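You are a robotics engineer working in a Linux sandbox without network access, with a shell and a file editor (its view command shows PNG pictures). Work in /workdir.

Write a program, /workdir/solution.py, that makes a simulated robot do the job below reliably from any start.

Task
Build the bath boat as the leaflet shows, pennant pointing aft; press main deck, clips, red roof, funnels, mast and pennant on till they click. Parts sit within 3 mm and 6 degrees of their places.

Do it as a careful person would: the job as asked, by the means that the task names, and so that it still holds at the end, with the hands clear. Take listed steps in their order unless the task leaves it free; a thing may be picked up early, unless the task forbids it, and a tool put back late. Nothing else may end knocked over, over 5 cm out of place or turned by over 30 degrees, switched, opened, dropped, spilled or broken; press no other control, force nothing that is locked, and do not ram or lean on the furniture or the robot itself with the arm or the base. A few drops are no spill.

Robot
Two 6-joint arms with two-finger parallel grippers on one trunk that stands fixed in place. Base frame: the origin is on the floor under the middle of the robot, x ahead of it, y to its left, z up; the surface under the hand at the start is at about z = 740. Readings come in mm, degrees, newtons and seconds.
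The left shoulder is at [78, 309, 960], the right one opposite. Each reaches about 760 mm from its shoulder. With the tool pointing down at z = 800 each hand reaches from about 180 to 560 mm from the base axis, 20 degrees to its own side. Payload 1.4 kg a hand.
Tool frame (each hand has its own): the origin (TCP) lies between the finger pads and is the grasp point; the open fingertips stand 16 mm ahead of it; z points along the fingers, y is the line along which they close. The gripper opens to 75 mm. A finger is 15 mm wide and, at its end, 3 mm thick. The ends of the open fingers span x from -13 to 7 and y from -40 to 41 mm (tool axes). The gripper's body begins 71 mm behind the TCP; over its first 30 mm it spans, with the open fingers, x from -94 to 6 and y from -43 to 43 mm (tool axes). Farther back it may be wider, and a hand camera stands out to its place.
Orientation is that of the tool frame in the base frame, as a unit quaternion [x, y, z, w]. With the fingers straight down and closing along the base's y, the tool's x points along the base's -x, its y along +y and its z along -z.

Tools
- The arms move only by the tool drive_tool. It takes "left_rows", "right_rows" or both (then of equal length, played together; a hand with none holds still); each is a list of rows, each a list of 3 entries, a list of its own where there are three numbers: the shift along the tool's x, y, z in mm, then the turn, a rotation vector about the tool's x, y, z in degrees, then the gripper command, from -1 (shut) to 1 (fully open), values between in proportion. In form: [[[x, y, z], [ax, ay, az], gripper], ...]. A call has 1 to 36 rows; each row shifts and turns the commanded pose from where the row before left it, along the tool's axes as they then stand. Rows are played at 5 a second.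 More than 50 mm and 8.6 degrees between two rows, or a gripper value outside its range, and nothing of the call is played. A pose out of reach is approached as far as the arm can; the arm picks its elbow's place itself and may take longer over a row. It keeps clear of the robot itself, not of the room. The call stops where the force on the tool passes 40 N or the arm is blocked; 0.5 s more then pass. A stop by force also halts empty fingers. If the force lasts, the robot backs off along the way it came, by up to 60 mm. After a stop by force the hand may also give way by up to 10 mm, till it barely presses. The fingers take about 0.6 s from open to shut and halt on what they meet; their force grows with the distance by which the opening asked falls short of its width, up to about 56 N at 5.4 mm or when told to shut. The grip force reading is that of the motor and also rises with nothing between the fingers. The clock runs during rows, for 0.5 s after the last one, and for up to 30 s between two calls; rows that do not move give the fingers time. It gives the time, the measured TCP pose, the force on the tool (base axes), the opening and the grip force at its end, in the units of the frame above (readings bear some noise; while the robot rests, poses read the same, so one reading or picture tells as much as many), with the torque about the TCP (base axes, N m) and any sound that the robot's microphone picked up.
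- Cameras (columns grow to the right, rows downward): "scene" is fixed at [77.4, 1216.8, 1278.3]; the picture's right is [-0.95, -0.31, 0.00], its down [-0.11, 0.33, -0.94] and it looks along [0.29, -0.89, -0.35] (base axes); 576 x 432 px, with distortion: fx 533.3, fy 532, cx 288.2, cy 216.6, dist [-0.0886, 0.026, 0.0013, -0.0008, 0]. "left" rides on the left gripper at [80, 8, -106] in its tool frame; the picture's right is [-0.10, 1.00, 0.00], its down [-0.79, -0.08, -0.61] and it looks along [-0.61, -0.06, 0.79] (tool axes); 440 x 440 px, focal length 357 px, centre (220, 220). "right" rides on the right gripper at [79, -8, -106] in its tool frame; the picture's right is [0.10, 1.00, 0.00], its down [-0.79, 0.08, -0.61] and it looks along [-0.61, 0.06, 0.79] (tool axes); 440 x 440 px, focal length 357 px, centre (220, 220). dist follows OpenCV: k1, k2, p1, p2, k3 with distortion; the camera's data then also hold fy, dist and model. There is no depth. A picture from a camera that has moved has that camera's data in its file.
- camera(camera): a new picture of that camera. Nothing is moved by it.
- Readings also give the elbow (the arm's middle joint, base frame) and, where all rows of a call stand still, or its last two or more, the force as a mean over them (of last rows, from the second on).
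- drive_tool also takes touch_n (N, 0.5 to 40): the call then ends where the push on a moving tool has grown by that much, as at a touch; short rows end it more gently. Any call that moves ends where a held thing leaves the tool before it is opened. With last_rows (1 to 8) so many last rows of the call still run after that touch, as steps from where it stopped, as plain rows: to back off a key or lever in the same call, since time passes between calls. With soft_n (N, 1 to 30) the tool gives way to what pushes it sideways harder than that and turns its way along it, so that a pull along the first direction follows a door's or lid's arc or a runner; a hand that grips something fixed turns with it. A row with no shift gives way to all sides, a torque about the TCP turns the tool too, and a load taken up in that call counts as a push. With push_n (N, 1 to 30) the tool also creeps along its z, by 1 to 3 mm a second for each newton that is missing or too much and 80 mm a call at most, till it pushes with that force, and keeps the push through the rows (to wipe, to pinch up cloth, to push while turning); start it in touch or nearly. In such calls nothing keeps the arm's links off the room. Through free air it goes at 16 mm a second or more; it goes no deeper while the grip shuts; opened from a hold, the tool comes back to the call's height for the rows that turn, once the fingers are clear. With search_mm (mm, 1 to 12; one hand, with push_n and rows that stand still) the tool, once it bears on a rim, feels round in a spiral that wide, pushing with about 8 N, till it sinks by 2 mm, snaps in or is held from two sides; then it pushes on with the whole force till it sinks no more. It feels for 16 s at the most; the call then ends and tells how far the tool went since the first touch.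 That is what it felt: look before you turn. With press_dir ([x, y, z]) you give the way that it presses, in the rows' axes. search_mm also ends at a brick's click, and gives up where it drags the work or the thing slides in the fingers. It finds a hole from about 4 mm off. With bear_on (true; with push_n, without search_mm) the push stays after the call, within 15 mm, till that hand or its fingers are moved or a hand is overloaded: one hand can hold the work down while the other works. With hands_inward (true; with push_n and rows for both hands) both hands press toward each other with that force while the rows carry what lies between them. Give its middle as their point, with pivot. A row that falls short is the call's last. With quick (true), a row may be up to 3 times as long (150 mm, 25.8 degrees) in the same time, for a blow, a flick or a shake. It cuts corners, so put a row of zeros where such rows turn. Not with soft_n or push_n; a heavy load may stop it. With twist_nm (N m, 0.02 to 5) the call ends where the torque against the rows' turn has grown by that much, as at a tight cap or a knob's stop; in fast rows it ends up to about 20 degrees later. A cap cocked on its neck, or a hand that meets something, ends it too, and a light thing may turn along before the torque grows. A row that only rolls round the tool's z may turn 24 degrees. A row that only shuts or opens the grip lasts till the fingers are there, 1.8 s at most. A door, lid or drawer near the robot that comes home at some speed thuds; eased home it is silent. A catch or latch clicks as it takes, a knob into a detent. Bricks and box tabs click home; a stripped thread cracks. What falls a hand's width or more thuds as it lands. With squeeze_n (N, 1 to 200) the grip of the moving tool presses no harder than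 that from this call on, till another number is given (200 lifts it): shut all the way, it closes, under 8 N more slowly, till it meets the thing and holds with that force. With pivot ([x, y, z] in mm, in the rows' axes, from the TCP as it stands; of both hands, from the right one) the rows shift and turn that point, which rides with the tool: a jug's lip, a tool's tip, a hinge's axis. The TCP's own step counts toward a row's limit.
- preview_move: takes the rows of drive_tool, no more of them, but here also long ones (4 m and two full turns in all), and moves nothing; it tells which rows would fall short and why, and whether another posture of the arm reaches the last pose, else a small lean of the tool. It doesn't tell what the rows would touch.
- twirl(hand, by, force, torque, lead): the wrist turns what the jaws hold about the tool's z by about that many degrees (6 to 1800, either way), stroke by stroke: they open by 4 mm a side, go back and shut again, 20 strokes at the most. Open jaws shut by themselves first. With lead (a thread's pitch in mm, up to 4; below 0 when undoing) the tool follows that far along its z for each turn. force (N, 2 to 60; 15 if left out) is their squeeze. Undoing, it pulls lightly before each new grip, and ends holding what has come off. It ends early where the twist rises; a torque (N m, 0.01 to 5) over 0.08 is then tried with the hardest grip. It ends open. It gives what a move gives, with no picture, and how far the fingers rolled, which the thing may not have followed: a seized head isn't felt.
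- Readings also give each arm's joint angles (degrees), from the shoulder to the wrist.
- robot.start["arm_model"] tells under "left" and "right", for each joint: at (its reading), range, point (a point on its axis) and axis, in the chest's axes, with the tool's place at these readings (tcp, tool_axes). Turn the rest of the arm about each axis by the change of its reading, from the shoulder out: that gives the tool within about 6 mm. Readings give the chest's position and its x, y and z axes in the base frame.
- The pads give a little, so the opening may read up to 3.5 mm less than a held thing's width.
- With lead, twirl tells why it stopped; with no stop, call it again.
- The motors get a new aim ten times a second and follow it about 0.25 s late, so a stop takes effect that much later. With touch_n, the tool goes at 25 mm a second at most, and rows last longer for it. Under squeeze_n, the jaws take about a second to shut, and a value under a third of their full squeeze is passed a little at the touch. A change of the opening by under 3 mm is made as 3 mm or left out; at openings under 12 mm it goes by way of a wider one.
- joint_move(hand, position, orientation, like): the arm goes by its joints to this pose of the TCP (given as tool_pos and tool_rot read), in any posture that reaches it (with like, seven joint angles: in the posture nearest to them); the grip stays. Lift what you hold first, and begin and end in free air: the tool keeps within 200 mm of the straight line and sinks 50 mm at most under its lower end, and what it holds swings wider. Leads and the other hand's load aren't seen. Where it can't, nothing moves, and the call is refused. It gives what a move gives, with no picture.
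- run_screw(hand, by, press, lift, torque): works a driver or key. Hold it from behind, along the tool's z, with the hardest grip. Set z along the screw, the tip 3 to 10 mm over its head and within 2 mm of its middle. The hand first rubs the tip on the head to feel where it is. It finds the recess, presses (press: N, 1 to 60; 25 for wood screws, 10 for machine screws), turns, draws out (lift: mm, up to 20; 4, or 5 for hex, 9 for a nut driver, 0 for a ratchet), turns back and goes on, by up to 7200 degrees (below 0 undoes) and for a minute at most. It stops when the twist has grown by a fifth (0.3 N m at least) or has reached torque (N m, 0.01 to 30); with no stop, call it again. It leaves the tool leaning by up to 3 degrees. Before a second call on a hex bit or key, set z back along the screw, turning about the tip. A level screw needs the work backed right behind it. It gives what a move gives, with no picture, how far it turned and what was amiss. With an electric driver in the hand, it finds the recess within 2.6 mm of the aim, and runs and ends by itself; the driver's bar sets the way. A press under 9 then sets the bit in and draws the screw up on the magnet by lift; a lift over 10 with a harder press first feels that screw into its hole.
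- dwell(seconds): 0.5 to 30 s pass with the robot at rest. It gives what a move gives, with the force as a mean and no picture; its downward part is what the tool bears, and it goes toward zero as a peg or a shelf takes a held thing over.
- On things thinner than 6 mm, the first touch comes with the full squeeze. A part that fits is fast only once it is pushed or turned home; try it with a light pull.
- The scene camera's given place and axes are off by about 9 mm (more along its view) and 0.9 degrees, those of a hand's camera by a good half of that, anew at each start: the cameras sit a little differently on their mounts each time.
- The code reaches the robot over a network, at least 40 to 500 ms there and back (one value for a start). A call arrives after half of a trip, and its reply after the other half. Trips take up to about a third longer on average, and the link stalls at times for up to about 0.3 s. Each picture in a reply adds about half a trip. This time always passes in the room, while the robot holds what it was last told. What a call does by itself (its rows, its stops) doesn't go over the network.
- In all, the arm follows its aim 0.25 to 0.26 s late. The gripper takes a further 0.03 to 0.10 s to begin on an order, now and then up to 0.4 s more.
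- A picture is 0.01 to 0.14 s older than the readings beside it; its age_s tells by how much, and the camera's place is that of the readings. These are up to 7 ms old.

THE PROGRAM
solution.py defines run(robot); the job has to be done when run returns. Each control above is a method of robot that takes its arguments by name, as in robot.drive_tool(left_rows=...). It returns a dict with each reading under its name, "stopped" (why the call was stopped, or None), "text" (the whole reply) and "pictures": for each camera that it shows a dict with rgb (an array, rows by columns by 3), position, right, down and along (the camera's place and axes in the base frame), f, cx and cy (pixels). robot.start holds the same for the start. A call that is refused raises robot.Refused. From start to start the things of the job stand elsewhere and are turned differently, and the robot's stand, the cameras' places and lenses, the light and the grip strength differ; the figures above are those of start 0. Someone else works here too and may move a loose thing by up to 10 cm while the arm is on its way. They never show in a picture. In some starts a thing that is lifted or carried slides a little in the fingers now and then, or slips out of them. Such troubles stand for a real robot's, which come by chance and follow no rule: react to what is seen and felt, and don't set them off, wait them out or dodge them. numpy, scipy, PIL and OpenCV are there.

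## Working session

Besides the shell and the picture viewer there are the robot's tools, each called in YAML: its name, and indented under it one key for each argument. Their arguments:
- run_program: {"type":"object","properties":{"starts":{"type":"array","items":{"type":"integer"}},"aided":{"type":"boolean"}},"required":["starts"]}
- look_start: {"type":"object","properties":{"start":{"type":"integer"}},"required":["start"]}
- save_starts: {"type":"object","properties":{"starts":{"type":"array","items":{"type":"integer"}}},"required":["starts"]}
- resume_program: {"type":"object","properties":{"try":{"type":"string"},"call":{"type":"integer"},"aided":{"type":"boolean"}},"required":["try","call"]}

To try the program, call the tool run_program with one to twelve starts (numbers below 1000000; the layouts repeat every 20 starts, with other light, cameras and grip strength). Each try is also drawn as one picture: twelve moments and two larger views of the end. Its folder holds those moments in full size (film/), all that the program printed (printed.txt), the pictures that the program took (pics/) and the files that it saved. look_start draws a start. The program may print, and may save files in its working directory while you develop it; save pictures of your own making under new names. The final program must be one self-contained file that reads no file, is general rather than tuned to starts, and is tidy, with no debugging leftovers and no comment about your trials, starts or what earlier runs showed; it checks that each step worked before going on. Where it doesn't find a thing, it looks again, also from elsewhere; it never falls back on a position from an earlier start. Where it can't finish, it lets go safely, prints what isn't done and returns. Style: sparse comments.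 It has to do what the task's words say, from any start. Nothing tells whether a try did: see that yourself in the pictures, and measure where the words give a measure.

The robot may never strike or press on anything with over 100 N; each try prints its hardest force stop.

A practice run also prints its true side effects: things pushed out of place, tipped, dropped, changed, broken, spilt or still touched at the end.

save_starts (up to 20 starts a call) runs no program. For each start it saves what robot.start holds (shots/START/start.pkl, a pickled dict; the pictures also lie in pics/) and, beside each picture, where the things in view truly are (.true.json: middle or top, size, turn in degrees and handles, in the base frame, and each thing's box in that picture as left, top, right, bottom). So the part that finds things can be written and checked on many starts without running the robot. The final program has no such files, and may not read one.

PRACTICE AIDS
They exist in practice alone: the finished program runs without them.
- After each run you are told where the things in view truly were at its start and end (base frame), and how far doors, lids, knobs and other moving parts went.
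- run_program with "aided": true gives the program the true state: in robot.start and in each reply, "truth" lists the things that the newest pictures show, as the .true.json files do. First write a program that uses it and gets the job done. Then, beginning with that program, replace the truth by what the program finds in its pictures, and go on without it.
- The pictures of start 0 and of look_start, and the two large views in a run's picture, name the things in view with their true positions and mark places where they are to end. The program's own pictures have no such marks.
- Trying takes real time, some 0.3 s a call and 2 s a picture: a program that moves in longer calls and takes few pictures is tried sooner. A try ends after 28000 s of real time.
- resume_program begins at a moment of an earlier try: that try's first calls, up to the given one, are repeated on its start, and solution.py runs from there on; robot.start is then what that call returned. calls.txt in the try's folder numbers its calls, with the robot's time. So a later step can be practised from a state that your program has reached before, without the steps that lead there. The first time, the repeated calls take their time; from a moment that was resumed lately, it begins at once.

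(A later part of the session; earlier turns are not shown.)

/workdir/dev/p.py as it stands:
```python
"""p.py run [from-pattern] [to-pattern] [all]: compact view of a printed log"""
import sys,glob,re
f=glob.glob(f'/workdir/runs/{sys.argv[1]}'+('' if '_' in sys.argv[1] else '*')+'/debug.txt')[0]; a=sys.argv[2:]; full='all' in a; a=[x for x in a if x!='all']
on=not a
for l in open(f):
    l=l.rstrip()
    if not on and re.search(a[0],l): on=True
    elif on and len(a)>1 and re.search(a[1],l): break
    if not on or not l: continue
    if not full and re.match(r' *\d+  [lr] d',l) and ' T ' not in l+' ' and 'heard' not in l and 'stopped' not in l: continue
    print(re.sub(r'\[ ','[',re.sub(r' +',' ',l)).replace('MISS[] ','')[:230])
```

run_program:
  starts: [10,11,13,14,17,18,19,22]

```text
start 10: the program ran to its end; ended at 2086 s after 962 calls; force stops 0; side effects: none; picture: runs/065_start10/film.png
truly, at the start (base frame, mm): boat hull middle [547.0, 62.0, 762.0], turned -82.0 degrees; ballast weight middle [423.0, 450.0, 755.0], turned -90.0 degrees; clockwork motor middle [423.0, 365.0, 757.0], turned -90.0 degrees; paddle wheel middle [450.0, 272.0, 775.0], turned -90.0 degrees; saloon cabin middle [500.0, 450.0, 760.0], turned -90.0 degrees; sun deck middle [645.0, -170.0, 757.0], turned -90.0 degrees; wheelhouse middle [645.0, -265.0, 758.0], turned -90.0 degrees; life ring middle [570.0, -340.0, 749.0], turned -90.0 degrees; funnel crown middle [495.0, -150.0, 752.0], turned -90.0 degrees; funnel crown middle [495.0, -210.0, 752.0], turned -90.0 degrees; blue sailor middle [423.0, -330.0, 767.0], turned -90.0 degrees; green sailor middle [423.0, -160.0, 767.0], turned -90.0 degrees; orange sailor middle [423.0, -245.0, 767.0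], turned -90.0 degrees; boat deck middle [627.0, 363.0, 755.0], turned -90.0 degrees; axle clip middle [530.0, 385.0, 756.0], turned -90.0 degrees; axle clip middle [530.0, 325.0, 756.0], turned -90.0 degrees
truly, at the end (base frame, mm): boat hull middle [363.0, 50.0, 762.0], turned -89.0 degrees; paddle wheel middle [361.0, 177.0, 770.0], turned -89.0 degrees; saloon cabin middle [363.0, 61.0, 794.0], turned -89.0 degrees; sun deck middle [363.0, 61.0, 816.0], turned -88.0 degrees; wheelhouse middle [364.0, 41.0, 829.0], turned -89.0 degrees; life ring middle [363.0, 84.0, 820.0], turned -92.0 degrees; funnel crown middle [391.0, -46.0, 786.0], turned -90.0 degrees; funnel crown middle [393.0, -5.0, 842.0], turned -89.0 degrees; blue sailor middle [334.0, 125.0, 801.0], turned -90.0 degrees; green sailor middle [390.0, 127.0, 801.0], turned -90.0 degrees; orange sailor middle [365.0, -37.0, 801.0], turned -89.0 degrees; boat deck middle [364.0, 29.0, 785.0], turned -89.0 degrees; axle clip middle [400.0, 178.0, 784.0], turned -88.0 degrees; axle clip middle [320.0, 176.0, 784.0], turned -89.0 degrees; wheelhouse roof middle [364.0, 41.0, 843.0], turned -89.0 degrees; funnel middle [393.0, -4.0, 812.0], turned -89.0 degrees
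97 deck*:ok1 | 379 roof*:ok1 | 454 green sailor*:ok1 | 585 starboard funnel*:ok1 | 737 pennant*:ok1 | 861 starboard crown*:FAIL12 | stops 0

named 20 calls 962 looks 282 real 5374 cpu 1697

start 11: the program ran to its end; ended at 4926 s after 2017 calls; force stops 0; side effects: none; picture: runs/065_start11/film.png
truly, at the start (base frame, mm): boat hull middle [512.0, 54.0, 762.0], turned -98.0 degrees; ballast weight middle [407.0, 446.0, 755.0], turned -90.0 degrees; clockwork motor middle [407.0, 361.0, 757.0], turned -90.0 degrees; paddle wheel middle [435.0, 269.0, 775.0], turned -90.0 degrees; saloon cabin middle [484.0, 447.0, 760.0], turned -90.0 degrees; sun deck middle [632.0, -173.0, 757.0], turned -90.0 degrees; wheelhouse middle [632.0, -268.0, 758.0], turned -90.0 degrees; life ring middle [558.0, -343.0, 749.0], turned -90.0 degrees; funnel crown middle [482.0, -154.0, 752.0], turned -90.0 degrees; funnel crown middle [482.0, -214.0, 752.0], turned -90.0 degrees; blue sailor middle [410.0, -334.0, 767.0], turned -90.0 degrees; green sailor middle [410.0, -164.0, 767.0], turned -90.0 degrees; orange sailor middle [410.0, -249.0, 767.0], turned -90.0 degrees; boat deck middle [612.0, 361.0, 755.0], turned -90.0 degrees; axle clip middle [514.0, 382.0, 756.0], turned -90.0 degrees; axle clip middle [515.0, 322.0, 756.0], turned -90.0 degrees
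truly, at the end (base frame, mm): boat hull middle [367.0, 51.0, 762.0], turned -90.0 degrees; paddle wheel middle [366.0, 179.0, 770.0], turned 90.0 degrees; saloon cabin middle [368.0, 61.0, 794.0], turned -90.0 degrees; sun deck middle [368.0, 61.0, 816.0], turned -90.0 degrees; wheelhouse middle [369.0, 42.0, 829.0], turned -90.0 degrees; life ring middle [368.0, 84.0, 820.0], turned -89.0 degrees; funnel crown middle [396.0, -3.0, 842.0], turned -90.0 degrees; funnel crown middle [339.0, -4.0, 842.0], turned -90.0 degrees; blue sailor middle [339.0, 127.0, 801.0], turned -91.0 degrees; green sailor middle [394.0, 127.0, 801.0], turned -87.0 degrees; orange sailor middle [368.0, -34.0, 801.0], turned -89.0 degrees; boat deck middle [367.0, 30.0, 785.0], turned -90.0 degrees; axle clip middle [407.0, 179.0, 784.0], turned -89.0 degrees; axle clip middle [327.0, 179.0, 784.0], turned -90.0 degrees; wheelhouse roof middle [369.0, 42.0, 843.0], turned -90.0 degrees; funnel middle [395.0, -3.0, 812.0], turned -90.0 degrees
72 ballast*:ok1 | 186 deck*:ok1 | 235 wheel*:ok1 | 460 wheelhouse*:ok1 | 566 green sailor*:ok1 | 780 pennant*:FAIL12 | stops 2

named 20 calls 2017 looks 534 real 7124 cpu 1813

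start 13: the program ran to its end; ended at 2011 s after 1013 calls; force stops 0; side effects: none; picture: runs/065_start13/film.png
truly, at the start (base frame, mm): boat hull middle [531.0, 55.0, 762.0], turned -90.0 degrees; ballast weight middle [416.0, 449.0, 755.0], turned -89.0 degrees; clockwork motor middle [418.0, 364.0, 757.0], turned -89.0 degrees; paddle wheel middle [448.0, 272.0, 775.0], turned -89.0 degrees; saloon cabin middle [493.0, 451.0, 760.0], turned -89.0 degrees; sun deck middle [654.0, -165.0, 757.0], turned -89.0 degrees; wheelhouse middle [656.0, -260.0, 758.0], turned -89.0 degrees; life ring middle [583.0, -337.0, 749.0], turned -89.0 degrees; funnel crown middle [503.0, -149.0, 752.0], turned -89.0 degrees; funnel crown middle [505.0, -209.0, 752.0], turned -89.0 degrees; blue sailor middle [436.0, -331.0, 767.0], turned -88.0 degrees; green sailor middle [432.0, -161.0, 767.0], turned -89.0 degrees; orange sailor middle [434.0, -246.0, 767.0], turned -88.0 degrees; boat deck middle [622.0, 367.0, 755.0], turned -89.0 degrees; axle clip middle [525.0, 386.0, 756.0], turned -89.0 degrees; axle clip middle [526.0, 326.0, 756.0], turned -89.0 degrees
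truly, at the end (base frame, mm): boat hull middle [363.0, 50.0, 762.0], turned -90.0 degrees; paddle wheel middle [363.0, 178.0, 770.0], turned -90.0 degrees; saloon cabin middle [362.0, 60.0, 794.0], turned -90.0 degrees; sun deck middle [362.0, 60.0, 816.0], turned -90.0 degrees; wheelhouse middle [362.0, 40.0, 829.0], turned -90.0 degrees; life ring middle [363.0, 83.0, 820.0], turned -118.0 degrees; funnel crown middle [391.0, -4.0, 842.0], turned -89.0 degrees; funnel crown middle [335.0, -4.0, 842.0], turned -42.0 degrees; blue sailor middle [335.0, 127.0, 801.0], turned -89.0 degrees; green sailor middle [391.0, 126.0, 801.0], turned -89.0 degrees; orange sailor middle [364.0, -37.0, 801.0], turned -88.0 degrees; boat deck middle [363.0, 29.0, 785.0], turned -90.0 degrees; axle clip middle [323.0, 177.0, 784.0], turned -90.0 degrees; wheelhouse roof middle [606.0, -125.0, 755.0], turned 29.0 degrees; funnel middle [335.0, -5.0, 812.0], turned -86.0 degrees; funnel middle [391.0, -4.0, 812.0], turned -88.0 degrees
101 deck*:ok1 | 257 cabin*:ok1 | 455 roof*:FAIL12 | 657 blue sailor*:ok1 | 794 mast*:ok1 | 883 pennant*:ok1 | 965 starboard crown*:ok1 | stops 0

named 20 calls 1013 looks 297 real 3347 cpu 685

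start 14: the program ran to its end; ended at 2420 s after 1013 calls; force stops 0; side effects: none; picture: runs/065_start14/film.png
truly, at the start (base frame, mm): boat hull middle [517.0, 65.0, 762.0], turned -89.0 degrees; ballast weight middle [423.0, 450.0, 755.0], turned -90.0 degrees; clockwork motor middle [423.0, 365.0, 757.0], turned -90.0 degrees; paddle wheel middle [450.0, 272.0, 775.0], turned -90.0 degrees; saloon cabin middle [500.0, 450.0, 760.0], turned -90.0 degrees; sun deck middle [645.0, -170.0, 757.0], turned -90.0 degrees; wheelhouse middle [645.0, -265.0, 758.0], turned -90.0 degrees; life ring middle [570.0, -340.0, 749.0], turned -90.0 degrees; funnel crown middle [495.0, -150.0, 752.0], turned -90.0 degrees; funnel crown middle [495.0, -210.0, 752.0], turned -90.0 degrees; blue sailor middle [423.0, -330.0, 767.0], turned -90.0 degrees; green sailor middle [423.0, -160.0, 767.0], turned -90.0 degrees; orange sailor middle [423.0, -245.0, 767.0], turned -90.0 degrees; boat deck middle [627.0, 363.0, 755.0], turned -90.0 degrees; axle clip middle [530.0, 385.0, 756.0], turned -90.0 degrees; axle clip middle [530.0, 325.0, 756.0], turned -90.0 degrees
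truly, at the end (base frame, mm): boat hull middle [365.0, 47.0, 762.0], turned -90.0 degrees; paddle wheel middle [367.0, 174.0, 770.0], turned -90.0 degrees; saloon cabin middle [366.0, 57.0, 794.0], turned -90.0 degrees; sun deck middle [366.0, 57.0, 816.0], turned -90.0 degrees; wheelhouse middle [366.0, 37.0, 829.0], turned -91.0 degrees; life ring middle [366.0, 78.0, 820.0], turned -91.0 degrees; funnel crown middle [393.0, -8.0, 842.0], turned -89.0 degrees; funnel crown middle [337.0, -8.0, 842.0], turned -90.0 degrees; blue sailor middle [338.0, 124.0, 801.0], turned -91.0 degrees; green sailor middle [394.0, 122.0, 801.0], turned -90.0 degrees; orange sailor middle [364.0, -40.0, 801.0], turned -90.0 degrees; boat deck middle [365.0, 26.0, 785.0], turned -90.0 degrees; axle clip middle [530.0, 385.0, 756.0], turned -90.0 degrees; axle clip middle [291.0, 200.0, 749.0], turned 152.0 degrees; wheelhouse roof middle [366.0, 37.0, 843.0], turned -91.0 degrees; funnel middle [393.0, -8.0, 812.0], turned -91.0 degrees
103 deck:ok1 | 159 port clip*:FAIL12 | 256 starboard clip:FAIL12 | 503 sun deck*:ok1 | 584 wheelhouse*:ok1 | 778 port funnel*:ok1 | 934 port crown*:ok1 | stops 1

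named 19 calls 1013 looks 307 real 6895 cpu 2820

start 17: the program ran to its end; ended at 2103 s after 1022 calls; force stops 0; side effects: none; picture: runs/065_start17/film.png
truly, at the start (base frame, mm): boat hull middle [561.0, 54.0, 762.0], turned -83.0 degrees; ballast weight middle [423.0, 450.0, 755.0], turned -90.0 degrees; clockwork motor middle [423.0, 365.0, 757.0], turned -90.0 degrees; paddle wheel middle [450.0, 272.0, 775.0], turned -90.0 degrees; saloon cabin middle [500.0, 450.0, 760.0], turned -90.0 degrees; sun deck middle [645.0, -170.0, 757.0], turned -90.0 degrees; wheelhouse middle [645.0, -265.0, 758.0], turned -90.0 degrees; life ring middle [570.0, -340.0, 749.0], turned -90.0 degrees; funnel crown middle [495.0, -150.0, 752.0], turned -90.0 degrees; funnel crown middle [495.0, -210.0, 752.0], turned -90.0 degrees; blue sailor middle [423.0, -330.0, 767.0], turned -90.0 degrees; green sailor middle [423.0, -160.0, 767.0], turned -90.0 degrees; orange sailor middle [423.0, -245.0, 767.0], turned -90.0 degrees; boat deck middle [627.0, 363.0, 755.0], turned -90.0 degrees; axle clip middle [530.0, 385.0, 756.0], turned -90.0 degrees; axle clip middle [530.0, 325.0, 756.0], turned -90.0 degrees
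truly, at the end (base frame, mm): boat hull middle [356.0, 50.0, 762.0], turned -89.0 degrees; paddle wheel middle [353.0, 177.0, 770.0], turned 91.0 degrees; saloon cabin middle [357.0, 62.0, 794.0], turned -89.0 degrees; sun deck middle [357.0, 62.0, 816.0], turned -89.0 degrees; wheelhouse middle [358.0, 43.0, 829.0], turned -89.0 degrees; life ring middle [356.0, 84.0, 820.0], turned -18.0 degrees; funnel crown middle [329.0, -5.0, 842.0], turned 92.0 degrees; funnel crown middle [386.0, -4.0, 842.0], turned -88.0 degrees; blue sailor middle [326.0, 126.0, 801.0], turned -89.0 degrees; green sailor middle [383.0, 128.0, 801.0], turned -89.0 degrees; orange sailor middle [358.0, -37.0, 801.0], turned -88.0 degrees; boat deck middle [357.0, 29.0, 785.0], turned -89.0 degrees; axle clip middle [313.0, 177.0, 784.0], turned 91.0 degrees; axle clip middle [393.0, 179.0, 784.0], turned -88.0 degrees; wheelhouse roof middle [358.0, 43.0, 843.0], turned -89.0 degrees; funnel middle [330.0, -5.0, 812.0], turned -89.0 degrees
34 motor*:ok1 | 91 ballast*:ok1 | 170 wheel*:ok3 | 275 starboard clip*:ok1 | 462 life ring*:ok4 | 583 roof*:ok4 | 943 starboard crown*:ok1 | stops 0

named 21 calls 1022 looks 297 real 3869 cpu 866

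start 18: the program ran to its end; ended at 6239 s after 2567 calls; force stops 0; side effects: none; picture: runs/065_start18/film.png
truly, at the start (base frame, mm): boat hull middle [514.0, 57.0, 762.0], turned -86.0 degrees; ballast weight middle [438.0, 450.0, 755.0], turned -91.0 degrees; clockwork motor middle [437.0, 365.0, 757.0], turned -91.0 degrees; paddle wheel middle [463.0, 272.0, 775.0], turned -91.0 degrees; saloon cabin middle [515.0, 449.0, 760.0], turned -91.0 degrees; sun deck middle [653.0, -173.0, 757.0], turned -91.0 degrees; wheelhouse middle [652.0, -268.0, 758.0], turned -91.0 degrees; life ring middle [577.0, -342.0, 749.0], turned -91.0 degrees; funnel crown middle [504.0, -151.0, 752.0], turned -91.0 degrees; funnel crown middle [503.0, -211.0, 752.0], turned -91.0 degrees; blue sailor middle [429.0, -331.0, 767.0], turned -91.0 degrees; orange sailor middle [430.0, -246.0, 767.0], turned -91.0 degrees; boat deck middle [641.0, 361.0, 755.0], turned -91.0 degrees; axle clip middle [544.0, 383.0, 756.0], turned -91.0 degrees; axle clip middle [544.0, 323.0, 756.0], turned -91.0 degrees; wheelhouse roof middle [652.0, -343.0, 751.0], turned -91.0 degrees
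truly, at the end (base frame, mm): boat hull middle [360.0, 49.0, 762.0], turned -89.0 degrees; paddle wheel middle [357.0, 177.0, 770.0], turned -88.0 degrees; saloon cabin middle [361.0, 60.0, 794.0], turned -89.0 degrees; sun deck middle [361.0, 61.0, 816.0], turned -89.0 degrees; life ring middle [361.0, 84.0, 820.0], turned -87.0 degrees; funnel crown middle [604.0, -101.0, 753.0], turned 0.0 degrees; blue sailor middle [332.0, 125.0, 801.0], turned -90.0 degrees; boat deck middle [361.0, 28.0, 785.0], turned -89.0 degrees; axle clip middle [318.0, 176.0, 784.0], turned -89.0 degrees; funnel middle [333.0, -6.0, 812.0], turned -90.0 degrees; deck tray middle [549.0, 363.0, 763.0], turned -91.0 degrees; funnel tray middle [543.0, -244.0, 747.0], turned -91.0 degrees
101 deck*:ok1 | 376 roof*:ok1 | 461 green sailor*:ok1 | 574 starboard funnel*:ok1 | 657 pennant*:FAIL12 | 2451 starboard crown*:FAIL12 | stops 0

named 19 calls 2567 looks 682 real 8255 cpu 2206

start 19: the program ran to its end; ended at 3249 s after 1271 calls; force stops 0; side effects: none; picture: runs/065_start19/film.png
truly, at the start (base frame, mm): boat hull middle [516.0, 52.0, 762.0], turned -90.0 degrees; ballast weight middle [424.0, 448.0, 755.0], turned -89.0 degrees; clockwork motor middle [425.0, 363.0, 757.0], turned -89.0 degrees; paddle wheel middle [454.0, 271.0, 775.0], turned -89.0 degrees; saloon cabin middle [501.0, 449.0, 760.0], turned -89.0 degrees; sun deck middle [655.0, -168.0, 757.0], turned -89.0 degrees; wheelhouse middle [657.0, -263.0, 758.0], turned -89.0 degrees; life ring middle [583.0, -340.0, 749.0], turned -89.0 degrees; funnel crown middle [505.0, -151.0, 752.0], turned -89.0 degrees; funnel crown middle [506.0, -211.0, 752.0], turned -89.0 degrees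; blue sailor middle [435.0, -332.0, 767.0], turned -89.0 degrees; green sailor middle [433.0, -162.0, 767.0], turned -89.0 degrees; orange sailor middle [434.0, -247.0, 767.0], turned -89.0 degrees; boat deck middle [630.0, 365.0, 755.0], turned -89.0 degrees; axle clip middle [532.0, 385.0, 756.0], turned -89.0 degrees; axle clip middle [533.0, 325.0, 756.0], turned -89.0 degrees
truly, at the end (base frame, mm): boat hull middle [363.0, 45.0, 762.0], turned -91.0 degrees; paddle wheel middle [367.0, 173.0, 770.0], turned -92.0 degrees; saloon cabin middle [364.0, 55.0, 794.0], turned -91.0 degrees; sun deck middle [364.0, 55.0, 816.0], turned -91.0 degrees; wheelhouse middle [364.0, 35.0, 829.0], turned -91.0 degrees; life ring middle [365.0, 77.0, 820.0], turned -90.0 degrees; funnel crown middle [390.0, -10.0, 842.0], turned -93.0 degrees; funnel crown middle [334.0, -9.0, 842.0], turned -93.0 degrees; blue sailor middle [337.0, 123.0, 801.0], turned -90.0 degrees; green sailor middle [393.0, 121.0, 801.0], turned -91.0 degrees; orange sailor middle [435.0, -247.0, 767.0], turned -89.0 degrees; boat deck middle [362.0, 24.0, 785.0], turned -91.0 degrees; axle clip middle [326.0, 173.0, 784.0], turned -92.0 degrees; axle clip middle [406.0, 172.0, 784.0], turned -90.0 degrees; wheelhouse roof middle [364.0, 35.0, 843.0], turned 179.0 degrees; funnel middle [334.0, -9.0, 812.0], turned -99.0 degrees
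74 ballast*:ok1 | 347 wheelhouse*:ok2 | 469 roof*:ok1 | 665 orange sailor*:FAIL12 | 770 green sailor:ok5 | 828 blue sailor*:ok1 | 881 port funnel*:ok4 | 1224 starboard crown*:ok1 | stops 0

named 20 calls 1271 looks 379 real 6305 cpu 1904

start 22: the program ran to its end; ended at 1581 s after 877 calls; force stops 0; side effects: none; picture: runs/065_start22/film.png
truly, at the start (base frame, mm): boat hull middle [567.0, 56.0, 762.0], turned -96.0 degrees; ballast weight middle [423.0, 450.0, 755.0], turned -90.0 degrees; clockwork motor middle [423.0, 365.0, 757.0], turned -90.0 degrees; paddle wheel middle [450.0, 272.0, 775.0], turned -90.0 degrees; saloon cabin middle [500.0, 450.0, 760.0], turned -90.0 degrees; sun deck middle [645.0, -170.0, 757.0], turned -90.0 degrees; wheelhouse middle [645.0, -265.0, 758.0], turned -90.0 degrees; life ring middle [570.0, -340.0, 749.0], turned -90.0 degrees; funnel crown middle [495.0, -150.0, 752.0], turned -90.0 degrees; funnel crown middle [495.0, -210.0, 752.0], turned -90.0 degrees; blue sailor middle [423.0, -330.0, 767.0], turned -90.0 degrees; green sailor middle [423.0, -160.0, 767.0], turned -90.0 degrees; orange sailor middle [423.0, -245.0, 767.0], turned -90.0 degrees; boat deck middle [627.0, 363.0, 755.0], turned -90.0 degrees; axle clip middle [530.0, 385.0, 756.0], turned -90.0 degrees; axle clip middle [530.0, 325.0, 756.0], turned -90.0 degrees
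truly, at the end (base frame, mm): boat hull middle [375.0, 47.0, 762.0], turned -89.0 degrees; paddle wheel middle [371.0, 174.0, 770.0], turned -88.0 degrees; saloon cabin middle [375.0, 57.0, 794.0], turned -89.0 degrees; sun deck middle [376.0, 57.0, 816.0], turned -89.0 degrees; wheelhouse middle [377.0, 38.0, 829.0], turned -179.0 degrees; life ring middle [374.0, 79.0, 820.0], turned -88.0 degrees; funnel crown middle [349.0, -9.0, 842.0], turned -89.0 degrees; funnel crown middle [405.0, -7.0, 842.0], turned -88.0 degrees; blue sailor middle [345.0, 122.0, 801.0], turned -88.0 degrees; green sailor middle [402.0, 123.0, 801.0], turned -88.0 degrees; orange sailor middle [377.0, -39.0, 801.0], turned -88.0 degrees; boat deck middle [375.0, 26.0, 785.0], turned -89.0 degrees; axle clip middle [412.0, 175.0, 784.0], turned -88.0 degrees; axle clip middle [332.0, 173.0, 784.0], turned -89.0 degrees; wheelhouse roof middle [377.0, 38.0, 843.0], turned -89.0 degrees; funnel middle [404.0, -7.0, 812.0], turned -89.0 degrees
73 ballast*:ok1 | 329 wheelhouse*:ok1 | 779 pennant*:ok1 | stops 0

named 21 calls 877 looks 249 real 2779 cpu 488
```

```bash
cd /workdir; python3 dev/p.py 065_start11 "===== pennant" "===== port crown" | grep -E "grasp|VERDICT|Trouble|dropped|stop" | cut -c1-230 | head -70
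```

```text
 grasp pennant 18 right yaw 75 pitch 10 -> 10 spin 0 at [0. 0. 4.] cost 4.3 thing [479.6 -325.6 744.7] -89.6 down [-0. -0. -1.] 0.2s
 dropped at [463.9 -245. 874.8] 3 13
!!!!! 790 Trouble: the pennant slipped (test)
 VERDICT pennant 18 3 views 0.56 [477.3 -230.4 760. ] down [0.7 0.7 0. ] z [0.7 0.7 -0. ] 16s
 grasp NONE pennant 18 [476. -244.4 751.4] [0.7 0.7 0. ]
!!!!! 802 Trouble: there is no way to grip the pennant
 grasp NONE pennant 18 [475.8 -244.2 751.3] [0.7 0.7 -0. ]
!!!!! 804 Trouble: there is no way to grip the pennant
 VERDICT pennant 18 3 views 0.52 [478.2 -231.4 759.3] down [0.7 0.7 -0. ] z [0.8 0.7 0. ] 16s
 grasp pennant 18 right yaw -49 pitch -6 -> -5 spin 0 at [0.6 0.8 10. ] cost 72.7 thing [476.6 -244.6 749.5] -3.1 down [0.7 0.7 -0. ] goal [310.1 -290.8 747. ] [0.7 0.7 -0. ] 2.6s
 824 r d[-184.2 -50.7 38.3] e[0.2 -0.7 3.3] F[1 -1 1] o0.0 stopped:stopped in row 30 (right hand): the held thing left the tool; the commanded pose is now the measured one {'heard': 'thud'}
!!!!! 824 Trouble: the pennant slipped out of the fingers
 VERDICT pennant 18 3 views 0.49 [398.3 -371.7 751.2] down [-0. 1. 0.] z [-1. 0.2 -0. ] 21s
 grasp pennant 18 right yaw 80 pitch -8 -> -10 spin 0 at [-0.2 1. 10. ] cost 45.6 thing [410.4 -360.6 751.9] 78.9 down [-0. 1. 0.] goal [310.1 -287. 747. ] [-0. 1. -0.] 1.5s
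 VERDICT pennant 18 3 views 0.61 [298.8 -299.5 745.7] down [-0.1 1. 0. ] z [-1. -0. -0.] 20s
 grasp pennant 18 right yaw -90 pitch -3 -> -5 spin 0 at [-0.1 1. 10. ] cost 44.0 thing [308.8 -286.6 747.8] 82.2 down [-0.1 1. 0. ] goal [491.5 -3.7 747.2] [-0.2 1. -0. ] 1.4s
 VERDICT pennant 18 3 views 0.71 [490.8 -18.4 747. ] down [-0.2 1. 0. ] z [-0.8 -0.5 -0. ] 15s
 grasp pennant 18 right yaw -57 pitch 11 -> 10 spin 0 at [-0.3 0.9 10. ] cost 44.5 thing [492.2 -2.1 749.3] 113.7 down [-0.2 1. 0. ] goal [310.1 -287.2 747.2] [-0.2 1. -0. ] 4.0s
 VERDICT pennant 18 3 views 0.58 [301.7 -302.6 746.7] down [-0.1 1. 0. ] z [-1. 0. -0.] 23s
 grasp pennant 18 right yaw 89 pitch 12 -> 15 spin 0 at [0.1 1. 10. ] cost 45.2 thing [312. -289.8 748.5] 81.9 down [-0.1 1. 0. ] goal [488.5 -36.3 747.2] [-0.2 1. -0. ] 3.7s
 VERDICT pennant 18 3 views 0.68 [488.9 -20.8 745.4] down [-0.2 1. 0. ] z [0.8 0.5 -0. ] 19s
 grasp pennant 18 left yaw -57 pitch 20 -> 20 spin 0 at [0.2 1. 10. ] cost 45.4 thing [487.3 -37. 748. ] -67.7 down [-0.2 1. 0. ] goal [505.2 55.9 747.2] [-0.2 1. -0. ] 4.0s
 VERDICT pennant 18 3 views 0.52 [489.9 49.3 745. ] down [-0.2 1. 0. ] z [-0.9 0.5 -0. ] 15s
 grasp pennant 18 left yaw 61 pitch 0 -> 0 spin 0 at [-0.2 1. 10. ] cost 42.7 thing [504.9 55.6 747.6] 50.8 down [-0.2 1. 0. ] goal [504.3 127.9 747.2] [-0.2 1. -0. ] 3.4s
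!!!!! 1015 Trouble: the pennant keeps lying badly
 VERDICT pennant 18 3 views 0.53 [490. 120.6 745.1] down [-0.2 1. 0. ] z [-0.9 0.4 -0. ] 18s
 grasp pennant 18 left yaw -113 pitch 10 -> 10 spin 0 at [-0.3 0.9 10. ] cost 44.2 thing [504.2 128.6 747.5] 57.8 down [-0.2 1. 0. ] goal [474.8 44.1 747.2] [-0.2 1. -0. ] 8.0s
 VERDICT pennant 18 3 views 0.51 [489.2 52.4 744.8] down [-0.2 1. -0. ] z [0.9 -0.5 0. ] 20s
 grasp pennant 18 left yaw 60 pitch -6 -> -5 spin 0 at [-0.1 1. 10. ] cost 42.5 thing [474.1 46.3 747.3] -130.7 down [-0.2 1. -0. ] goal [475.7 112.1 747.2] [-0.2 1. -0. ] 3.6s
 VERDICT pennant 18 3 views 0.56 [489.6 120.7 745.6] down [-0.2 1. 0. ] z [0.9 -0.4 -0. ] 20s
 grasp pennant 18 left yaw 69 pitch -20 -> -20 spin 0 at [0.2 1. 10. ] cost 43.4 thing [475.6 112.3 747.8] -120.4 down [-0.2 1. 0. ] goal [295. 374.5 747.2] [-0.2 1. -0. ] 6.3s
 VERDICT pennant 18 3 views 0.72 [304.3 388.6 745.3] down [-0.2 1. 0. ] z [0.9 0.3 -0. ] 17s
 grasp pennant 18 left yaw -71 pitch 0 -> 0 spin 0 at [-0.2 1. 10. ] cost 44.3 thing [298.9 373.2 747.7] -81.0 down [-0.2 1. 0. ] goal [504.3 127.9 747.2] [-0.2 1. -0. ] 5.6s
 VERDICT pennant 18 3 views 0.54 [490.5 120.9 745.2] down [-0.2 1. 0. ] z [-0.9 0.4 -0. ] 16s
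 grasp pennant 18 left yaw -112 pitch 10 -> 10 spin 0 at [-0.3 0.9 10. ] cost 46.2 thing [504.7 128.9 747.6] 58.5 down [-0.2 1. 0. ] goal [474.8 44.1 747.2] [-0.2 1. -0. ] 11.8s
 VERDICT pennant 18 3 views 0.52 [489.3 51.8 745.2] down [-0.2 1. -0. ] z [0.9 -0.5 0. ] 20s
 grasp pennant 18 left yaw 61 pitch -6 -> -5 spin 0 at [-0.1 1. 10. ] cost 44.3 thing [474.2 45.6 747.5] -130.1 down [-0.2 1. -0. ] goal [475.7 112.1 747.2] [-0.2 1. -0. ] 10.5s
!!!!! 1213 Trouble: the pennant keeps lying badly
 VERDICT pennant 18 3 views 0.66 [489.5 119.1 745.2] down [-0.2 1. -0. ] z [0.9 -0.4 0. ] 23s
 grasp pennant 18 left yaw 67 pitch -22 -> -20 spin 0 at [0.2 1. 10. ] cost 45.5 thing [475.3 111.3 747.9] -124.7 down [-0.2 1. -0. ] goal [295. 374.5 747.2] [-0.2 1. -0. ] 14.7s
 VERDICT pennant 18 3 views 0.73 [304.2 389. 747.3] down [-0.2 1. -0. ] z [0.9 0.4 0. ] 25s
 grasp pennant 18 left yaw -69 pitch -14 -> -15 spin 0 at [-0.4 0.9 10. ] cost 43.6 thing [299.2 373.5 749.5] -79.6 down [-0.2 1. -0. ] goal [505.2 55.9 747.2] [-0.2 1. -0. ] 6.3s
 VERDICT pennant 18 3 views 0.57 [488.8 47.7 744.5] down [-0.2 1. 0. ] z [-0.9 0.5 -0. ] 23s
 grasp pennant 18 left yaw 59 pitch -16 -> -15 spin 0 at [-0.4 0.9 10. ] cost 45.9 thing [504.1 53.5 746.9] 49.8 down [-0.2 1. 0. ] goal [305. 405.5 747.2] [-0.2 1. -0. ] 18.6s
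 VERDICT pennant 18 3 views 0.76 [301.8 388.5 746.9] down [-0.2 1. 0. ] z [-0.9 -0.4 -0. ] 25s
 grasp pennant 18 left yaw 111 pitch -1 -> 0 spin 0 at [-0.2 1. 10. ] cost 46.3 thing [306.6 404.2 748.9] 102.6 down [-0.2 1. 0. ] goal [504.3 127.9 747.2] [-0.2 1. -0. ] 12.9s
 VERDICT pennant 18 3 views 0.54 [490. 119.3 744.4] down [-0.2 1. 0. ] z [-0.9 0.4 -0. ] 22s
 grasp pennant 18 left yaw -111 pitch 26 -> 25 spin 0 at [-0.6 0.8 10. ] cost 47.1 thing [504. 127.8 746.8] 60.0 down [-0.2 1. 0. ] goal [505.2 55.9 747.2] [-0.2 1. -0. ] 16.7s
 VERDICT pennant 18 3 views 0.52 [489. 50.4 744.8] down [-0.2 1. 0. ] z [-0.9 0.5 -0. ] 14s
 grasp pennant 18 left yaw 60 pitch -29 -> -30 spin 0 at [-0.6 0.8 10. ] cost 46.1 thing [504. 56.5 747.6] 49.9 down [-0.2 1. 0. ] goal [305. 405.5 747.2] [-0.2 1. -0. ] 13.1s
!!!!! 1401 Trouble: the pennant keeps lying badly
 VERDICT pennant 18 3 views 0.76 [300.3 385.6 746.5] down [-0.1 1. 0. ] z [-0.9 -0.4 -0. ] 20s
 grasp pennant 18 left yaw 111 pitch 12 -> 10 spin 0 at [0.1 1. 10. ] cost 47.7 thing [305.1 401.3 748.3] 103.9 down [-0.1 1. 0. ] goal [504.4 128. 747. ] [-0.1 1. -0. ] 9.8s
 VERDICT pennant 18 3 views 0.53 [488.2 118.9 745.3] down [-0.2 1. 0. ] z [-0.9 0.4 -0. ] 16s
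 grasp pennant 18 left yaw -113 pitch 9 -> 10 spin 0 at [-0.3 0.9 10. ] cost 48.1 thing [502.4 126.7 748.2] 56.3 down [-0.2 1. 0. ] goal [474.8 44.1 747.2] [-0.2 1. -0. ] 18.6s
 VERDICT pennant 18 3 views 0.56 [492.2 49.9 744.6] down [-0.2 1. 0. ] z [0.9 -0.5 -0. ] 15s
 grasp pennant 18 left yaw 61 pitch -5 -> -5 spin 0 at [-0.1 1. 10. ] cost 47.4 thing [477.1 43.7 747.2] -129.4 down [-0.2 1. 0. ] goal [475.7 112.1 747.2] [-0.2 1. -0. ] 16.8s
 VERDICT pennant 18 3 views 0.68 [491.1 118.1 744.1] down [-0.2 1. 0. ] z [0.9 -0.4 -0. ] 16s
 grasp pennant 18 left yaw 68 pitch -22 -> -20 spin 0 at [0.2 1. 10. ] cost 48.1 thing [477. 110.1 747.1] -124.2 down [-0.2 1. 0. ] goal [295. 374.5 747.2] [-0.2 1. -0. ] 19.0s
 VERDICT pennant 18 3 views 0.68 [299.6 385.3 747.2] down [-0.2 1. -0. ] z [0.9 0.3 0. ] 17s
 grasp pennant 18 left yaw -70 pitch -14 -> -15 spin 0 at [-0.4 0.9 10. ] cost 47.6 thing [294.5 369.8 749.3] -80.6 down [-0.2 1. -0. ] goal [505.2 55.9 747.2] [-0.2 1. -0. ] 10.5s
 VERDICT pennant 18 3 views 0.53 [488.2 51.2 745.3] down [-0.2 1. 0. ] z [-0.9 0.5 -0. ] 17s
 grasp pennant 18 right yaw 61 pitch 29 -> 30 spin 0 at [0.3 0.9 10. ] cost 47.8 thing [503.2 57.4 747.6] 51.3 down [-0.2 1. 0. ] goal [310.1 -287.2 747.2] [-0.2 1. -0. ] 19.2s
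!!!!! 1595 Trouble: the pennant keeps lying badly
 VERDICT pennant 18 3 views 0.59 [297.6 -297.9 746.1] down [-0.1 1. 0. ] z [-1. 0. -0.] 17s
 grasp pennant 18 right yaw -91 pitch -17 -> -15 spin 0 at [0.2 1. 10. ] cost 46.9 thing [308. -285.3 747.9] 81.6 down [-0.1 1. 0. ] goal [491.4 -3.6 747. ] [-0.1 1. -0. ] 2.3s
 VERDICT pennant 18 3 views 0.71 [491.3 -21. 745.6] down [-0.2 1. 0.1] z [-0.8 -0.5 -0.1] 14s
 grasp NONE pennant 18 [492.9 -4.9 748.4] [-0.2 1. 0.1]
!!!!! 1636 Trouble: there is no way to grip the pennant
 VERDICT pennant 18 3 views 0.69 [490.7 -20.8 745.8] down [-0.2 1. 0. ] z [-0.8 -0.5 -0. ] 12s
```

```bash
cd /workdir; python3 dev/p.py 065_start18 "===== pennant" "===== port crown" | grep -E "grasp|VERDICT|Trouble|dropped|stop" | cut -c1-230 | head -50
```

```text
 grasp pennant 18 right yaw 75 pitch 10 -> 10 spin 0 at [0. 0. 4.] cost 4.3 thing [498.6 -320.3 744.6] -89.7 down [0. -0. -1.] 0.2s
 dropped at [484.4 -263.2 877.2] 2 13
!!!!! 667 Trouble: the pennant slipped (test)
 VERDICT pennant 18 3 views 0.59 [466.8 -323.8 747.6] down [-0.2 -1. 0. ] z [-0.5 -0.9 -0. ] 18s
 grasp pennant 18 right yaw -31 pitch -1 -> 0 spin 0 at [-0.2 -1. 10. ] cost 42.7 thing [483. -321.7 749.9] -21.9 down [-0.2 -1. 0. ] goal [310.1 -312.8 747.2] [-0.2 -1. 0. ] 0.5s
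 VERDICT pennant 18 3 views 0.60 [297.8 -297.9 747. ] down [-0.1 -1. 0. ] z [-1. 0. -0.] 18s
 grasp pennant 18 right yaw 90 pitch 2 -> 0 spin 0 at [-0.2 -1. 10. ] cost 43.7 thing [307.9 -310.8 748.9] -82.2 down [-0.1 -1. 0. ] goal [474.5 -14.8 747.2] [-0.2 -1. 0. ] 1.0s
 VERDICT pennant 18 3 views 0.67 [486.9 -20.9 745.6] down [-0.2 -1. 0. ] z [0.8 0.5 -0. ] 16s
 grasp pennant 18 left yaw -57 pitch 15 -> 15 spin 0 at [-0.4 -0.9 10. ] cost 44.9 thing [471.5 -15.6 748.2] 133.0 down [-0.2 -1. 0. ] goal [492.3 33.8 747.2] [-0.2 -1. 0. ] 3.4s
 VERDICT pennant 18 3 views 0.55 [489.2 51.7 744.2] down [-0.2 -1. -0. ] z [-0.9 0.5 0. ] 17s
 grasp pennant 18 left yaw 60 pitch 1 -> 0 spin 0 at [-0.2 -1. 10. ] cost 43.1 thing [491.5 35.5 746.3] -111.0 down [-0.2 -1. -0. ] goal [494.4 104.3 747.2] [-0.2 -1. 0. ] 4.4s
 VERDICT pennant 18 3 views 0.57 [489.9 119.1 744.9] down [-0.2 -1. 0. ] z [-0.9 0.4 -0. ] 17s
 grasp pennant 18 left yaw 68 pitch -14 -> -15 spin 0 at [0.1 -1. 10. ] cost 42.9 thing [494.5 103.4 747.1] -103.3 down [-0.2 -1. 0. ] goal [314. 381.6 747.2] [-0.2 -1. 0. ] 4.2s
 VERDICT pennant 18 3 views 0.71 [300.2 390.3 745.6] down [-0.1 -1. -0. ] z [-0.9 -0.4 0. ] 19s
 grasp pennant 18 left yaw -69 pitch -3 -> 0 spin 0 at [-0.2 -1. 10. ] cost 42.3 thing [314.3 382. 747.2] -61.3 down [-0.1 -1. -0. ] goal [485.6 135.7 747.2] [-0.2 -1. 0. ] 2.4s
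!!!!! 863 Trouble: the pennant keeps lying badly
 VERDICT pennant 18 3 views 0.55 [490.7 119.8 744.8] down [-0.2 -1. 0. ] z [0.9 -0.4 -0. ] 16s
 grasp pennant 18 left yaw 67 pitch -15 -> -15 spin 0 at [-1.7 -3.6 10. ] cost 43.9 thing [486.2 135.5 747. ] 77.1 down [-0.2 -1. 0. ] goal [286. 398.4 747.2] [-0.2 -1. 0. ] 5.6s
 VERDICT pennant 18 3 views 0.71 [299.9 388.2 745.1] down [-0.2 -1. -0. ] z [0.9 0.4 0. ] 18s
 grasp pennant 18 left yaw 111 pitch 0 -> 0 spin 0 at [-0.2 -1. 10. ] cost 44.4 thing [285.8 396.6 747.2] 120.5 down [-0.2 -1. -0. ] goal [485.6 135.7 747.2] [-0.2 -1. 0. ] 5.8s
 VERDICT pennant 18 3 views 0.59 [489.3 120. 744.7] down [-0.2 -1. -0. ] z [0.9 -0.4 0. ] 15s
 grasp pennant 18 left yaw -113 pitch -1 -> 0 spin 0 at [-0.2 -1. 10. ] cost 44.4 thing [484.8 135.6 747. ] 78.1 down [-0.2 -1. -0. ] goal [314. 381.6 747.2] [-0.2 -1. 0. ] 7.7s
 VERDICT pennant 18 3 views 0.69 [300.9 389.8 746.6] down [-0.1 -1. -0. ] z [-0.9 -0.4 0. ] 20s
 grasp pennant 18 left yaw -68 pitch 13 -> 15 spin 0 at [0.1 -1. 10. ] cost 44.4 thing [315.1 381.7 748.3] -60.1 down [-0.1 -1. -0. ] goal [485.6 135.7 747.2] [-0.2 -1. 0. ] 9.2s
 VERDICT pennant 18 3 views 0.56 [486.8 121.6 744.4] down [-0.2 -1. 0. ] z [0.9 -0.4 -0. ] 16s
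 grasp pennant 18 left yaw 67 pitch -15 -> -15 spin 0 at [-1.7 -3.6 10. ] cost 46.4 thing [482.4 137.3 746.8] 77.0 down [-0.2 -1. 0. ] goal [286. 398.4 747.2] [-0.2 -1. 0. ] 10.7s
 VERDICT pennant 18 3 views 0.68 [305.2 387.9 744.2] down [-0.2 -1. -0. ] z [0.9 0.4 0. ] 22s
 grasp pennant 18 left yaw -68 pitch -15 -> -15 spin 0 at [0.1 -1. 10. ] cost 45.5 thing [290.9 395.9 746.3] 122.2 down [-0.2 -1. -0. ] goal [494.4 104.3 747.2] [-0.2 -1. 0. ] 8.5s
!!!!! 1056 Trouble: the pennant keeps lying badly
 VERDICT pennant 18 3 views 0.58 [493.3 120.7 745.6] down [-0.2 -1. 0. ] z [-0.9 0.4 -0. ] 19s
 grasp pennant 18 left yaw 67 pitch -29 -> -30 spin 0 at [1.4 -3.8 10. ] cost 45.3 thing [497.7 105. 747.9] -103.6 down [-0.2 -1. 0. ] goal [314. 381.6 747.2] [-0.2 -1. 0. ] 11.9s
 VERDICT pennant 18 3 views 0.70 [302.2 390.1 745.7] down [-0.1 -1. 0. ] z [-0.9 -0.3 -0. ] 18s
 grasp pennant 18 left yaw -70 pitch -2 -> 0 spin 0 at [-0.2 -1. 10. ] cost 46.3 thing [316.1 381.4 747.6] -61.7 down [-0.1 -1. 0. ] goal [485.6 135.7 747.2] [-0.2 -1. 0. ] 8.7s
 VERDICT pennant 18 3 views 0.59 [489.7 119.9 744.4] down [-0.2 -1. -0. ] z [0.9 -0.4 0. ] 17s
 grasp pennant 18 left yaw -113 pitch -1 -> 0 spin 0 at [-0.2 -1. 10. ] cost 46.8 thing [485.3 135.6 746.6] 77.8 down [-0.2 -1. -0. ] goal [314. 381.6 747.2] [-0.2 -1. 0. ] 14.3s
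 VERDICT pennant 18 3 views 0.67 [299. 390.9 745.8] down [-0.1 -1. 0. ] z [-0.9 -0.3 -0. ] 24s
 grasp pennant 18 left yaw -70 pitch 13 -> 15 spin 0 at [0.1 -1. 10. ] cost 46.6 thing [312.9 382.4 747.9] -61.2 down [-0.1 -1. 0. ] goal [485.6 135.7 747.2] [-0.2 -1. 0. ] 12.7s
 VERDICT pennant 18 3 views 0.55 [491. 118.3 743.6] down [-0.2 -1. 0. ] z [0.9 -0.4 -0. ] 20s
 grasp pennant 18 left yaw -113 pitch 15 -> 15 spin 0 at [-0.4 -0.9 10. ] cost 48.1 thing [486.8 134. 746.2] 76.3 down [-0.2 -1. 0. ] goal [492.3 33.8 747.2] [-0.2 -1. 0. ] 11.9s
 VERDICT pennant 18 3 views 0.53 [488.7 53.1 746.9] down [-0.2 -1. -0. ] z [-0.9 0.5 0. ] 15s
 grasp pennant 18 right yaw 60 pitch 20 -> 20 spin 0 at [-0.5 -0.9 10. ] cost 46.1 thing [491. 36.9 749.1] -110.4 down [-0.2 -1. -0. ] goal [310.1 -312.8 747.2] [-0.2 -1. 0. ] 13.1s
!!!!! 1256 Trouble: the pennant keeps lying badly
 VERDICT pennant 18 3 views 0.63 [300.3 -298.8 747.3] down [-0.2 -1. 0. ] z [-1. 0. -0.] 19s
 grasp pennant 18 right yaw 90 pitch -14 -> -15 spin 0 at [0.1 -1. 10. ] cost 45.1 thing [310.4 -311.6 749.4] -81.2 down [-0.2 -1. 0. ] goal [474.5 -14.8 747.2] [-0.2 -1. 0. ] 2.3s
 VERDICT pennant 18 3 views 0.64 [489. -21.1 744. ] down [-0.2 -1. 0. ] z [0.8 0.5 -0. ] 21s
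 grasp pennant 18 right yaw -57 pitch -2 -> 0 spin 0 at [-0.2 -1. 10. ] cost 46.1 thing [473.6 -15.9 746.7] 134.2 down [-0.2 -1. 0. ] goal [310.1 -312.8 747.2] [-0.2 -1. 0. ] 8.1s
 VERDICT pennant 18 3 views 0.62 [298. -299.7 747.2] down [-0.1 -1. -0. ] z [-1. -0. 0.] 27s
 grasp pennant 18 right yaw -88 pitch 13 -> 15 spin 0 at [0.1 -1. 10. ] cost 45.2 thing [308.5 -312.3 748.9] -80.8 down [-0.1 -1. -0. ] goal [505.5 -25.2 747.2] [-0.2 -1. 0. ] 4.2s
 VERDICT pennant 18 3 views 0.64 [487.6 -20.1 744.5] down [-0.2 -1. 0. ] z [-0.8 -0.5 -0. ] 21s
 grasp NONE pennant 18 [503. -25.3 747.5] [-0.2 -1. 0. ]
```

```bash
cd /workdir; f() { echo "#### $1 $2"; python3 dev/p.py $1 "===== $2" "===== $3" | grep -E "grasp|VERDICT|Trouble|dropped|stop" | cut -c1-200 | uniq | head -${4:-14}; }; f 065_start10 "starboard crown" "zzz"; f 065_start18 "starboard crown" zzz; f 065_start13 roof "orange sailor"; f 065_start14 "port clip" "starboard clip"; f 065_start14 "starboard clip" cabin 8; f 065_start19 "orange sailor" "green sailor" 22
```

```text
#### 065_start10 starboard crown
 grasp crown 20 right yaw 59 pitch 9 -> 10 spin 0 at [0. 0. 3.] cost 4.1 thing [496.5 -149.6 744.7] -91.0 down [-0. -0. -1.] 2.6s
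 dropped at [362. -19.8 881.8] 7 10
!!!!! 873 Trouble: the crown slipped (test)
 VERDICT crown 20 3 views 0.34 [393.8 -43.6 785.3] down [-0.4 -0.1 -0.9] z [-0.1 -0.4 0.9] 12s
 grasp NONE crown 20 [394.3 -41.2 779.1] [0.4 0.1 -0.9]
!!!!! 893 Trouble: there is no way to grip the crown
 grasp NONE crown 20 [395.5 -41.5 779.4] [0.3 0.1 -0.9]
!!!!! 895 Trouble: there is no way to grip the crown
 VERDICT crown 20 3 views 0.40 [393. -44.4 785.5] down [0.2 0.1 -1. ] z [0. -0.2 1. ] 11s
 grasp NONE crown 20 [392.8 -43.1 778.9] [0.2 0.1 -1. ]
!!!!! 905 Trouble: there is no way to grip the crown
 grasp NONE crown 20 [392.4 -42.6 778.8] [0.2 0.1 -1. ]
!!!!! 907 Trouble: there is no way to grip the crown
 VERDICT crown 20 3 views 0.40 [393.1 -44.7 786.4] down [0.1 0.1 -1. ] z [0. -0.1 1. ] 11s
#### 065_start18 starboard crown
 grasp crown 20 right yaw 43 pitch 9 -> 10 spin 0 at [0. 0. 3.] cost 4.1 thing [499.2 -148.2 744.8] -92.0 down [-0. 0. -1.] 2.2s
 dropped at [370.4 -26.6 876.6] 7 11
!!!!! 2464 Trouble: the crown slipped (test)
 VERDICT crown 20 3 views 0.09 [357.8 24.5 829.8] down [1. -0. -0.1] z [0.1 1. 0.1] 13s
 VERDICT crown 20 3 views 0.28 [600.4 -99.3 744.1] down [0. -0. -1.] z [-0. -0. 1.] 12s
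 grasp NONE crown 20 [600.4 -99.1 737.4] [0. -0. -1.]
!!!!! 2489 Trouble: there is no way to grip the crown
 grasp NONE crown 20 [601.4 -96.9 737.7] [0. -0. -1.]
!!!!! 2491 Trouble: there is no way to grip the crown
 VERDICT crown 20 3 views 0.31 [598.8 -96. 748.2] down [-0.1 -0.1 -1. ] z [-0.1 0.1 1. ] 12s
 grasp crown 20 right yaw -31 pitch 38 -> 29 spin 0 at [0. 0. 3.] cost 7.7 thing [599.5 -96.7 741.6] -92.1 down [-0.1 -0.1 -1. ] 0.9s
!!!!! 2507 Trouble: the right hand is held up
 grasp crown 20 right yaw -1 pitch 30 -> 24 spin 0 at [0. 0. 3.] cost 6.3 thing [601.4 -98.2 742. ] -91.9 down [-0.1 -0.1 -1. ] 0.8s
!!!!! 2523 Trouble: the fingers missed the crown
#### 065_start13 roof
 grasp roof 11 right yaw 2 pitch 33 -> 33 spin 0 at [0. 0. 3.5] cost 8.8 thing [660.6 -337.5 744.1] -88.1 down [-0. -0. -1.] 0.3s
 dropped at [574.7 -135.9 862.1] 7 19
!!!!! 473 Trouble: the roof slipped (test)
 VERDICT roof 11 3 views 0.64 [610.2 -128.4 750.7] down [-0.1 -0.1 1. ] z [0. 0.1 -1. ] 14s
 grasp NONE roof 11 [610. -129.2 756.7] [-0.1 -0.1 1. ]
!!!!! 485 Trouble: there is no way to grip the roof
 grasp NONE roof 11 [609.7 -127.6 757. ] [-0.1 -0.1 1. ]
!!!!! 487 Trouble: there is no way to grip the roof
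 VERDICT roof 11 3 views 0.64 [608.7 -128. 753. ] down [0.1 0.1 1. ] z [0. 0.1 -1. ] 15s
 grasp NONE roof 11 [608.6 -128.8 758.9] [0.1 0.1 1. ]
 grasp funnel 15 right yaw 60 pitch 33 -> 33 spin 0 at [0. 0. 24.] cost 3.9 thing [579.9 -149.9 744.4] -90.0 down [0. -0. -1.] 0.5s
!!!!! 520 Trouble: there is no way to grip the roof
 grasp NONE roof 11 [608.2 -127.8 759.7] [0.1 0.1 1. ]
 grasp funnel 16 right yaw 0 pitch 20 -> 20 spin 0 at [0. 0. 24.] cost 2.2 thing [581.8 -210.8 744.3] -90.0 down [0. -0. -1.] 0.3s
#### 065_start14 port clip
 grasp clip 5 left yaw -3 pitch 10 -> 10 spin 0 at [0. 3.5 10. ] cost 5.7 thing [528.1 325.9 746.9] -93.4 down [-0. -0. -1.] 0.5s
 dropped at [441.5 207. 805.8] 4 8
!!!!! 177 Trouble: the clip slipped (test)
 VERDICT clip 5 3 views 0.33 [407.4 269.7 753. ] down [0.6 0. -0.8] z [-0. 0.6 0.8] 67s
 grasp NONE clip 5 [407.5 264.5 746.3] [-0.6 -0. -0.8]
!!!!! 193 Trouble: there is no way to grip the clip
 grasp NONE clip 5 [406.9 264.8 747.2] [-0.7 0.1 -0.7]
!!!!! 195 Trouble: there is no way to grip the clip
 VERDICT clip 5 3 views 0.34 [404.5 269.4 756.1] down [1. -0. 0.] z [0.4 -0.9 -0. ] 64s
 grasp NONE clip 5 [401.5 277.4 756.3] [1. -0. 0.]
!!!!! 206 Trouble: there is no way to grip the clip
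 grasp NONE clip 5 [404.8 279.3 757. ] [1. 0. 0.]
!!!!! 208 Trouble: there is no way to grip the clip
 VERDICT clip 5 3 views 0.35 [405.9 270.7 755.1] down [1. 0. 0.] z [0.4 -0.9 -0. ] 60s
#### 065_start14 starboard clip
 grasp NONE clip 5 [393.6 272.9 757.7] [1. -0. -0.]
!!!!! 258 Trouble: there is no way to grip the clip
 VERDICT clip 5 3 views 0.35 [403. 269.2 754.8] down [1. -0. -0.] z [1. 0. 0.] 74s
 grasp NONE clip 5 [394.5 268.8 754.6] [1. -0. -0.]
!!!!! 268 Trouble: there is no way to grip the clip
 grasp NONE clip 5 [395. 272.7 754.6] [1. -0. -0.]
!!!!! 270 Trouble: there is no way to grip the clip
 VERDICT clip 5 3 views 0.32 [402.8 269.7 750.6] down [1. -0. 0.] z [0.7 -0.7 -0. ] 54s
#### 065_start19 orange sailor
 grasp orange sailor 12 right yaw -31 pitch 0 -> -1 spin 0 at [0. 0. 9.] cost 3.4 thing [431. -247.9 744.7] -90.6 down [0. -0. -1.] 2.2s
 dropped at [424.8 -194. 861.6] 2 10
!!!!! 679 Trouble: the orange sailor slipped (test)
 VERDICT orange sailor 12 3 views 0.38 [429.8 -162.7 767.8] down [0. 0. -1.] z [0. -0. 1.] 6s
 grasp NONE orange sailor 12 [429.8 -162.6 745.7] [0. 0. -1.]
!!!!! 691 Trouble: there is no way to grip the orange sailor
 grasp NONE orange sailor 12 [429.4 -162.9 746.1] [-0. -0. -1.]
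!!!!! 693 Trouble: there is no way to grip the orange sailor
 VERDICT orange sailor 12 3 views 0.37 [429.7 -162.7 767.9] down [0. 0. -1.] z [0. -0. 1.] 6s
 grasp NONE orange sailor 12 [429.6 -162.6 745.8] [0. 0. -1.]
 grasp NONE green sailor 13 [430.2 -162.4 744.8] [-0. -0. -1.]
!!!!! 705 Trouble: there is no way to grip the green sailor
 grasp NONE orange sailor 12 [429.5 -162.6 746.3] [-0. -0. -1.]
 grasp NONE green sailor 13 [430.2 -162.4 744.8] [-0. -0. -1.]
!!!!! 709 Trouble: there is no way to grip the green sailor
 VERDICT orange sailor 12 3 views 0.38 [429.5 -163. 768.2] down [0. 0. -1.] z [0. -0. 1.] 6s
 grasp NONE orange sailor 12 [429.1 -163. 746.1] [0. 0. -1.]
 grasp NONE green sailor 13 [430.2 -162.4 744.8] [-0. -0. -1.]
!!!!! 721 Trouble: there is no way to grip the green sailor
 grasp NONE orange sailor 12 [429.4 -162.9 746.4] [-0. -0. -1.]
 grasp NONE green sailor 13 [430.1 -162.5 744.8] [-0. -0. -1.]
!!!!! 725 Trouble: there is no way to grip the green sailor
```

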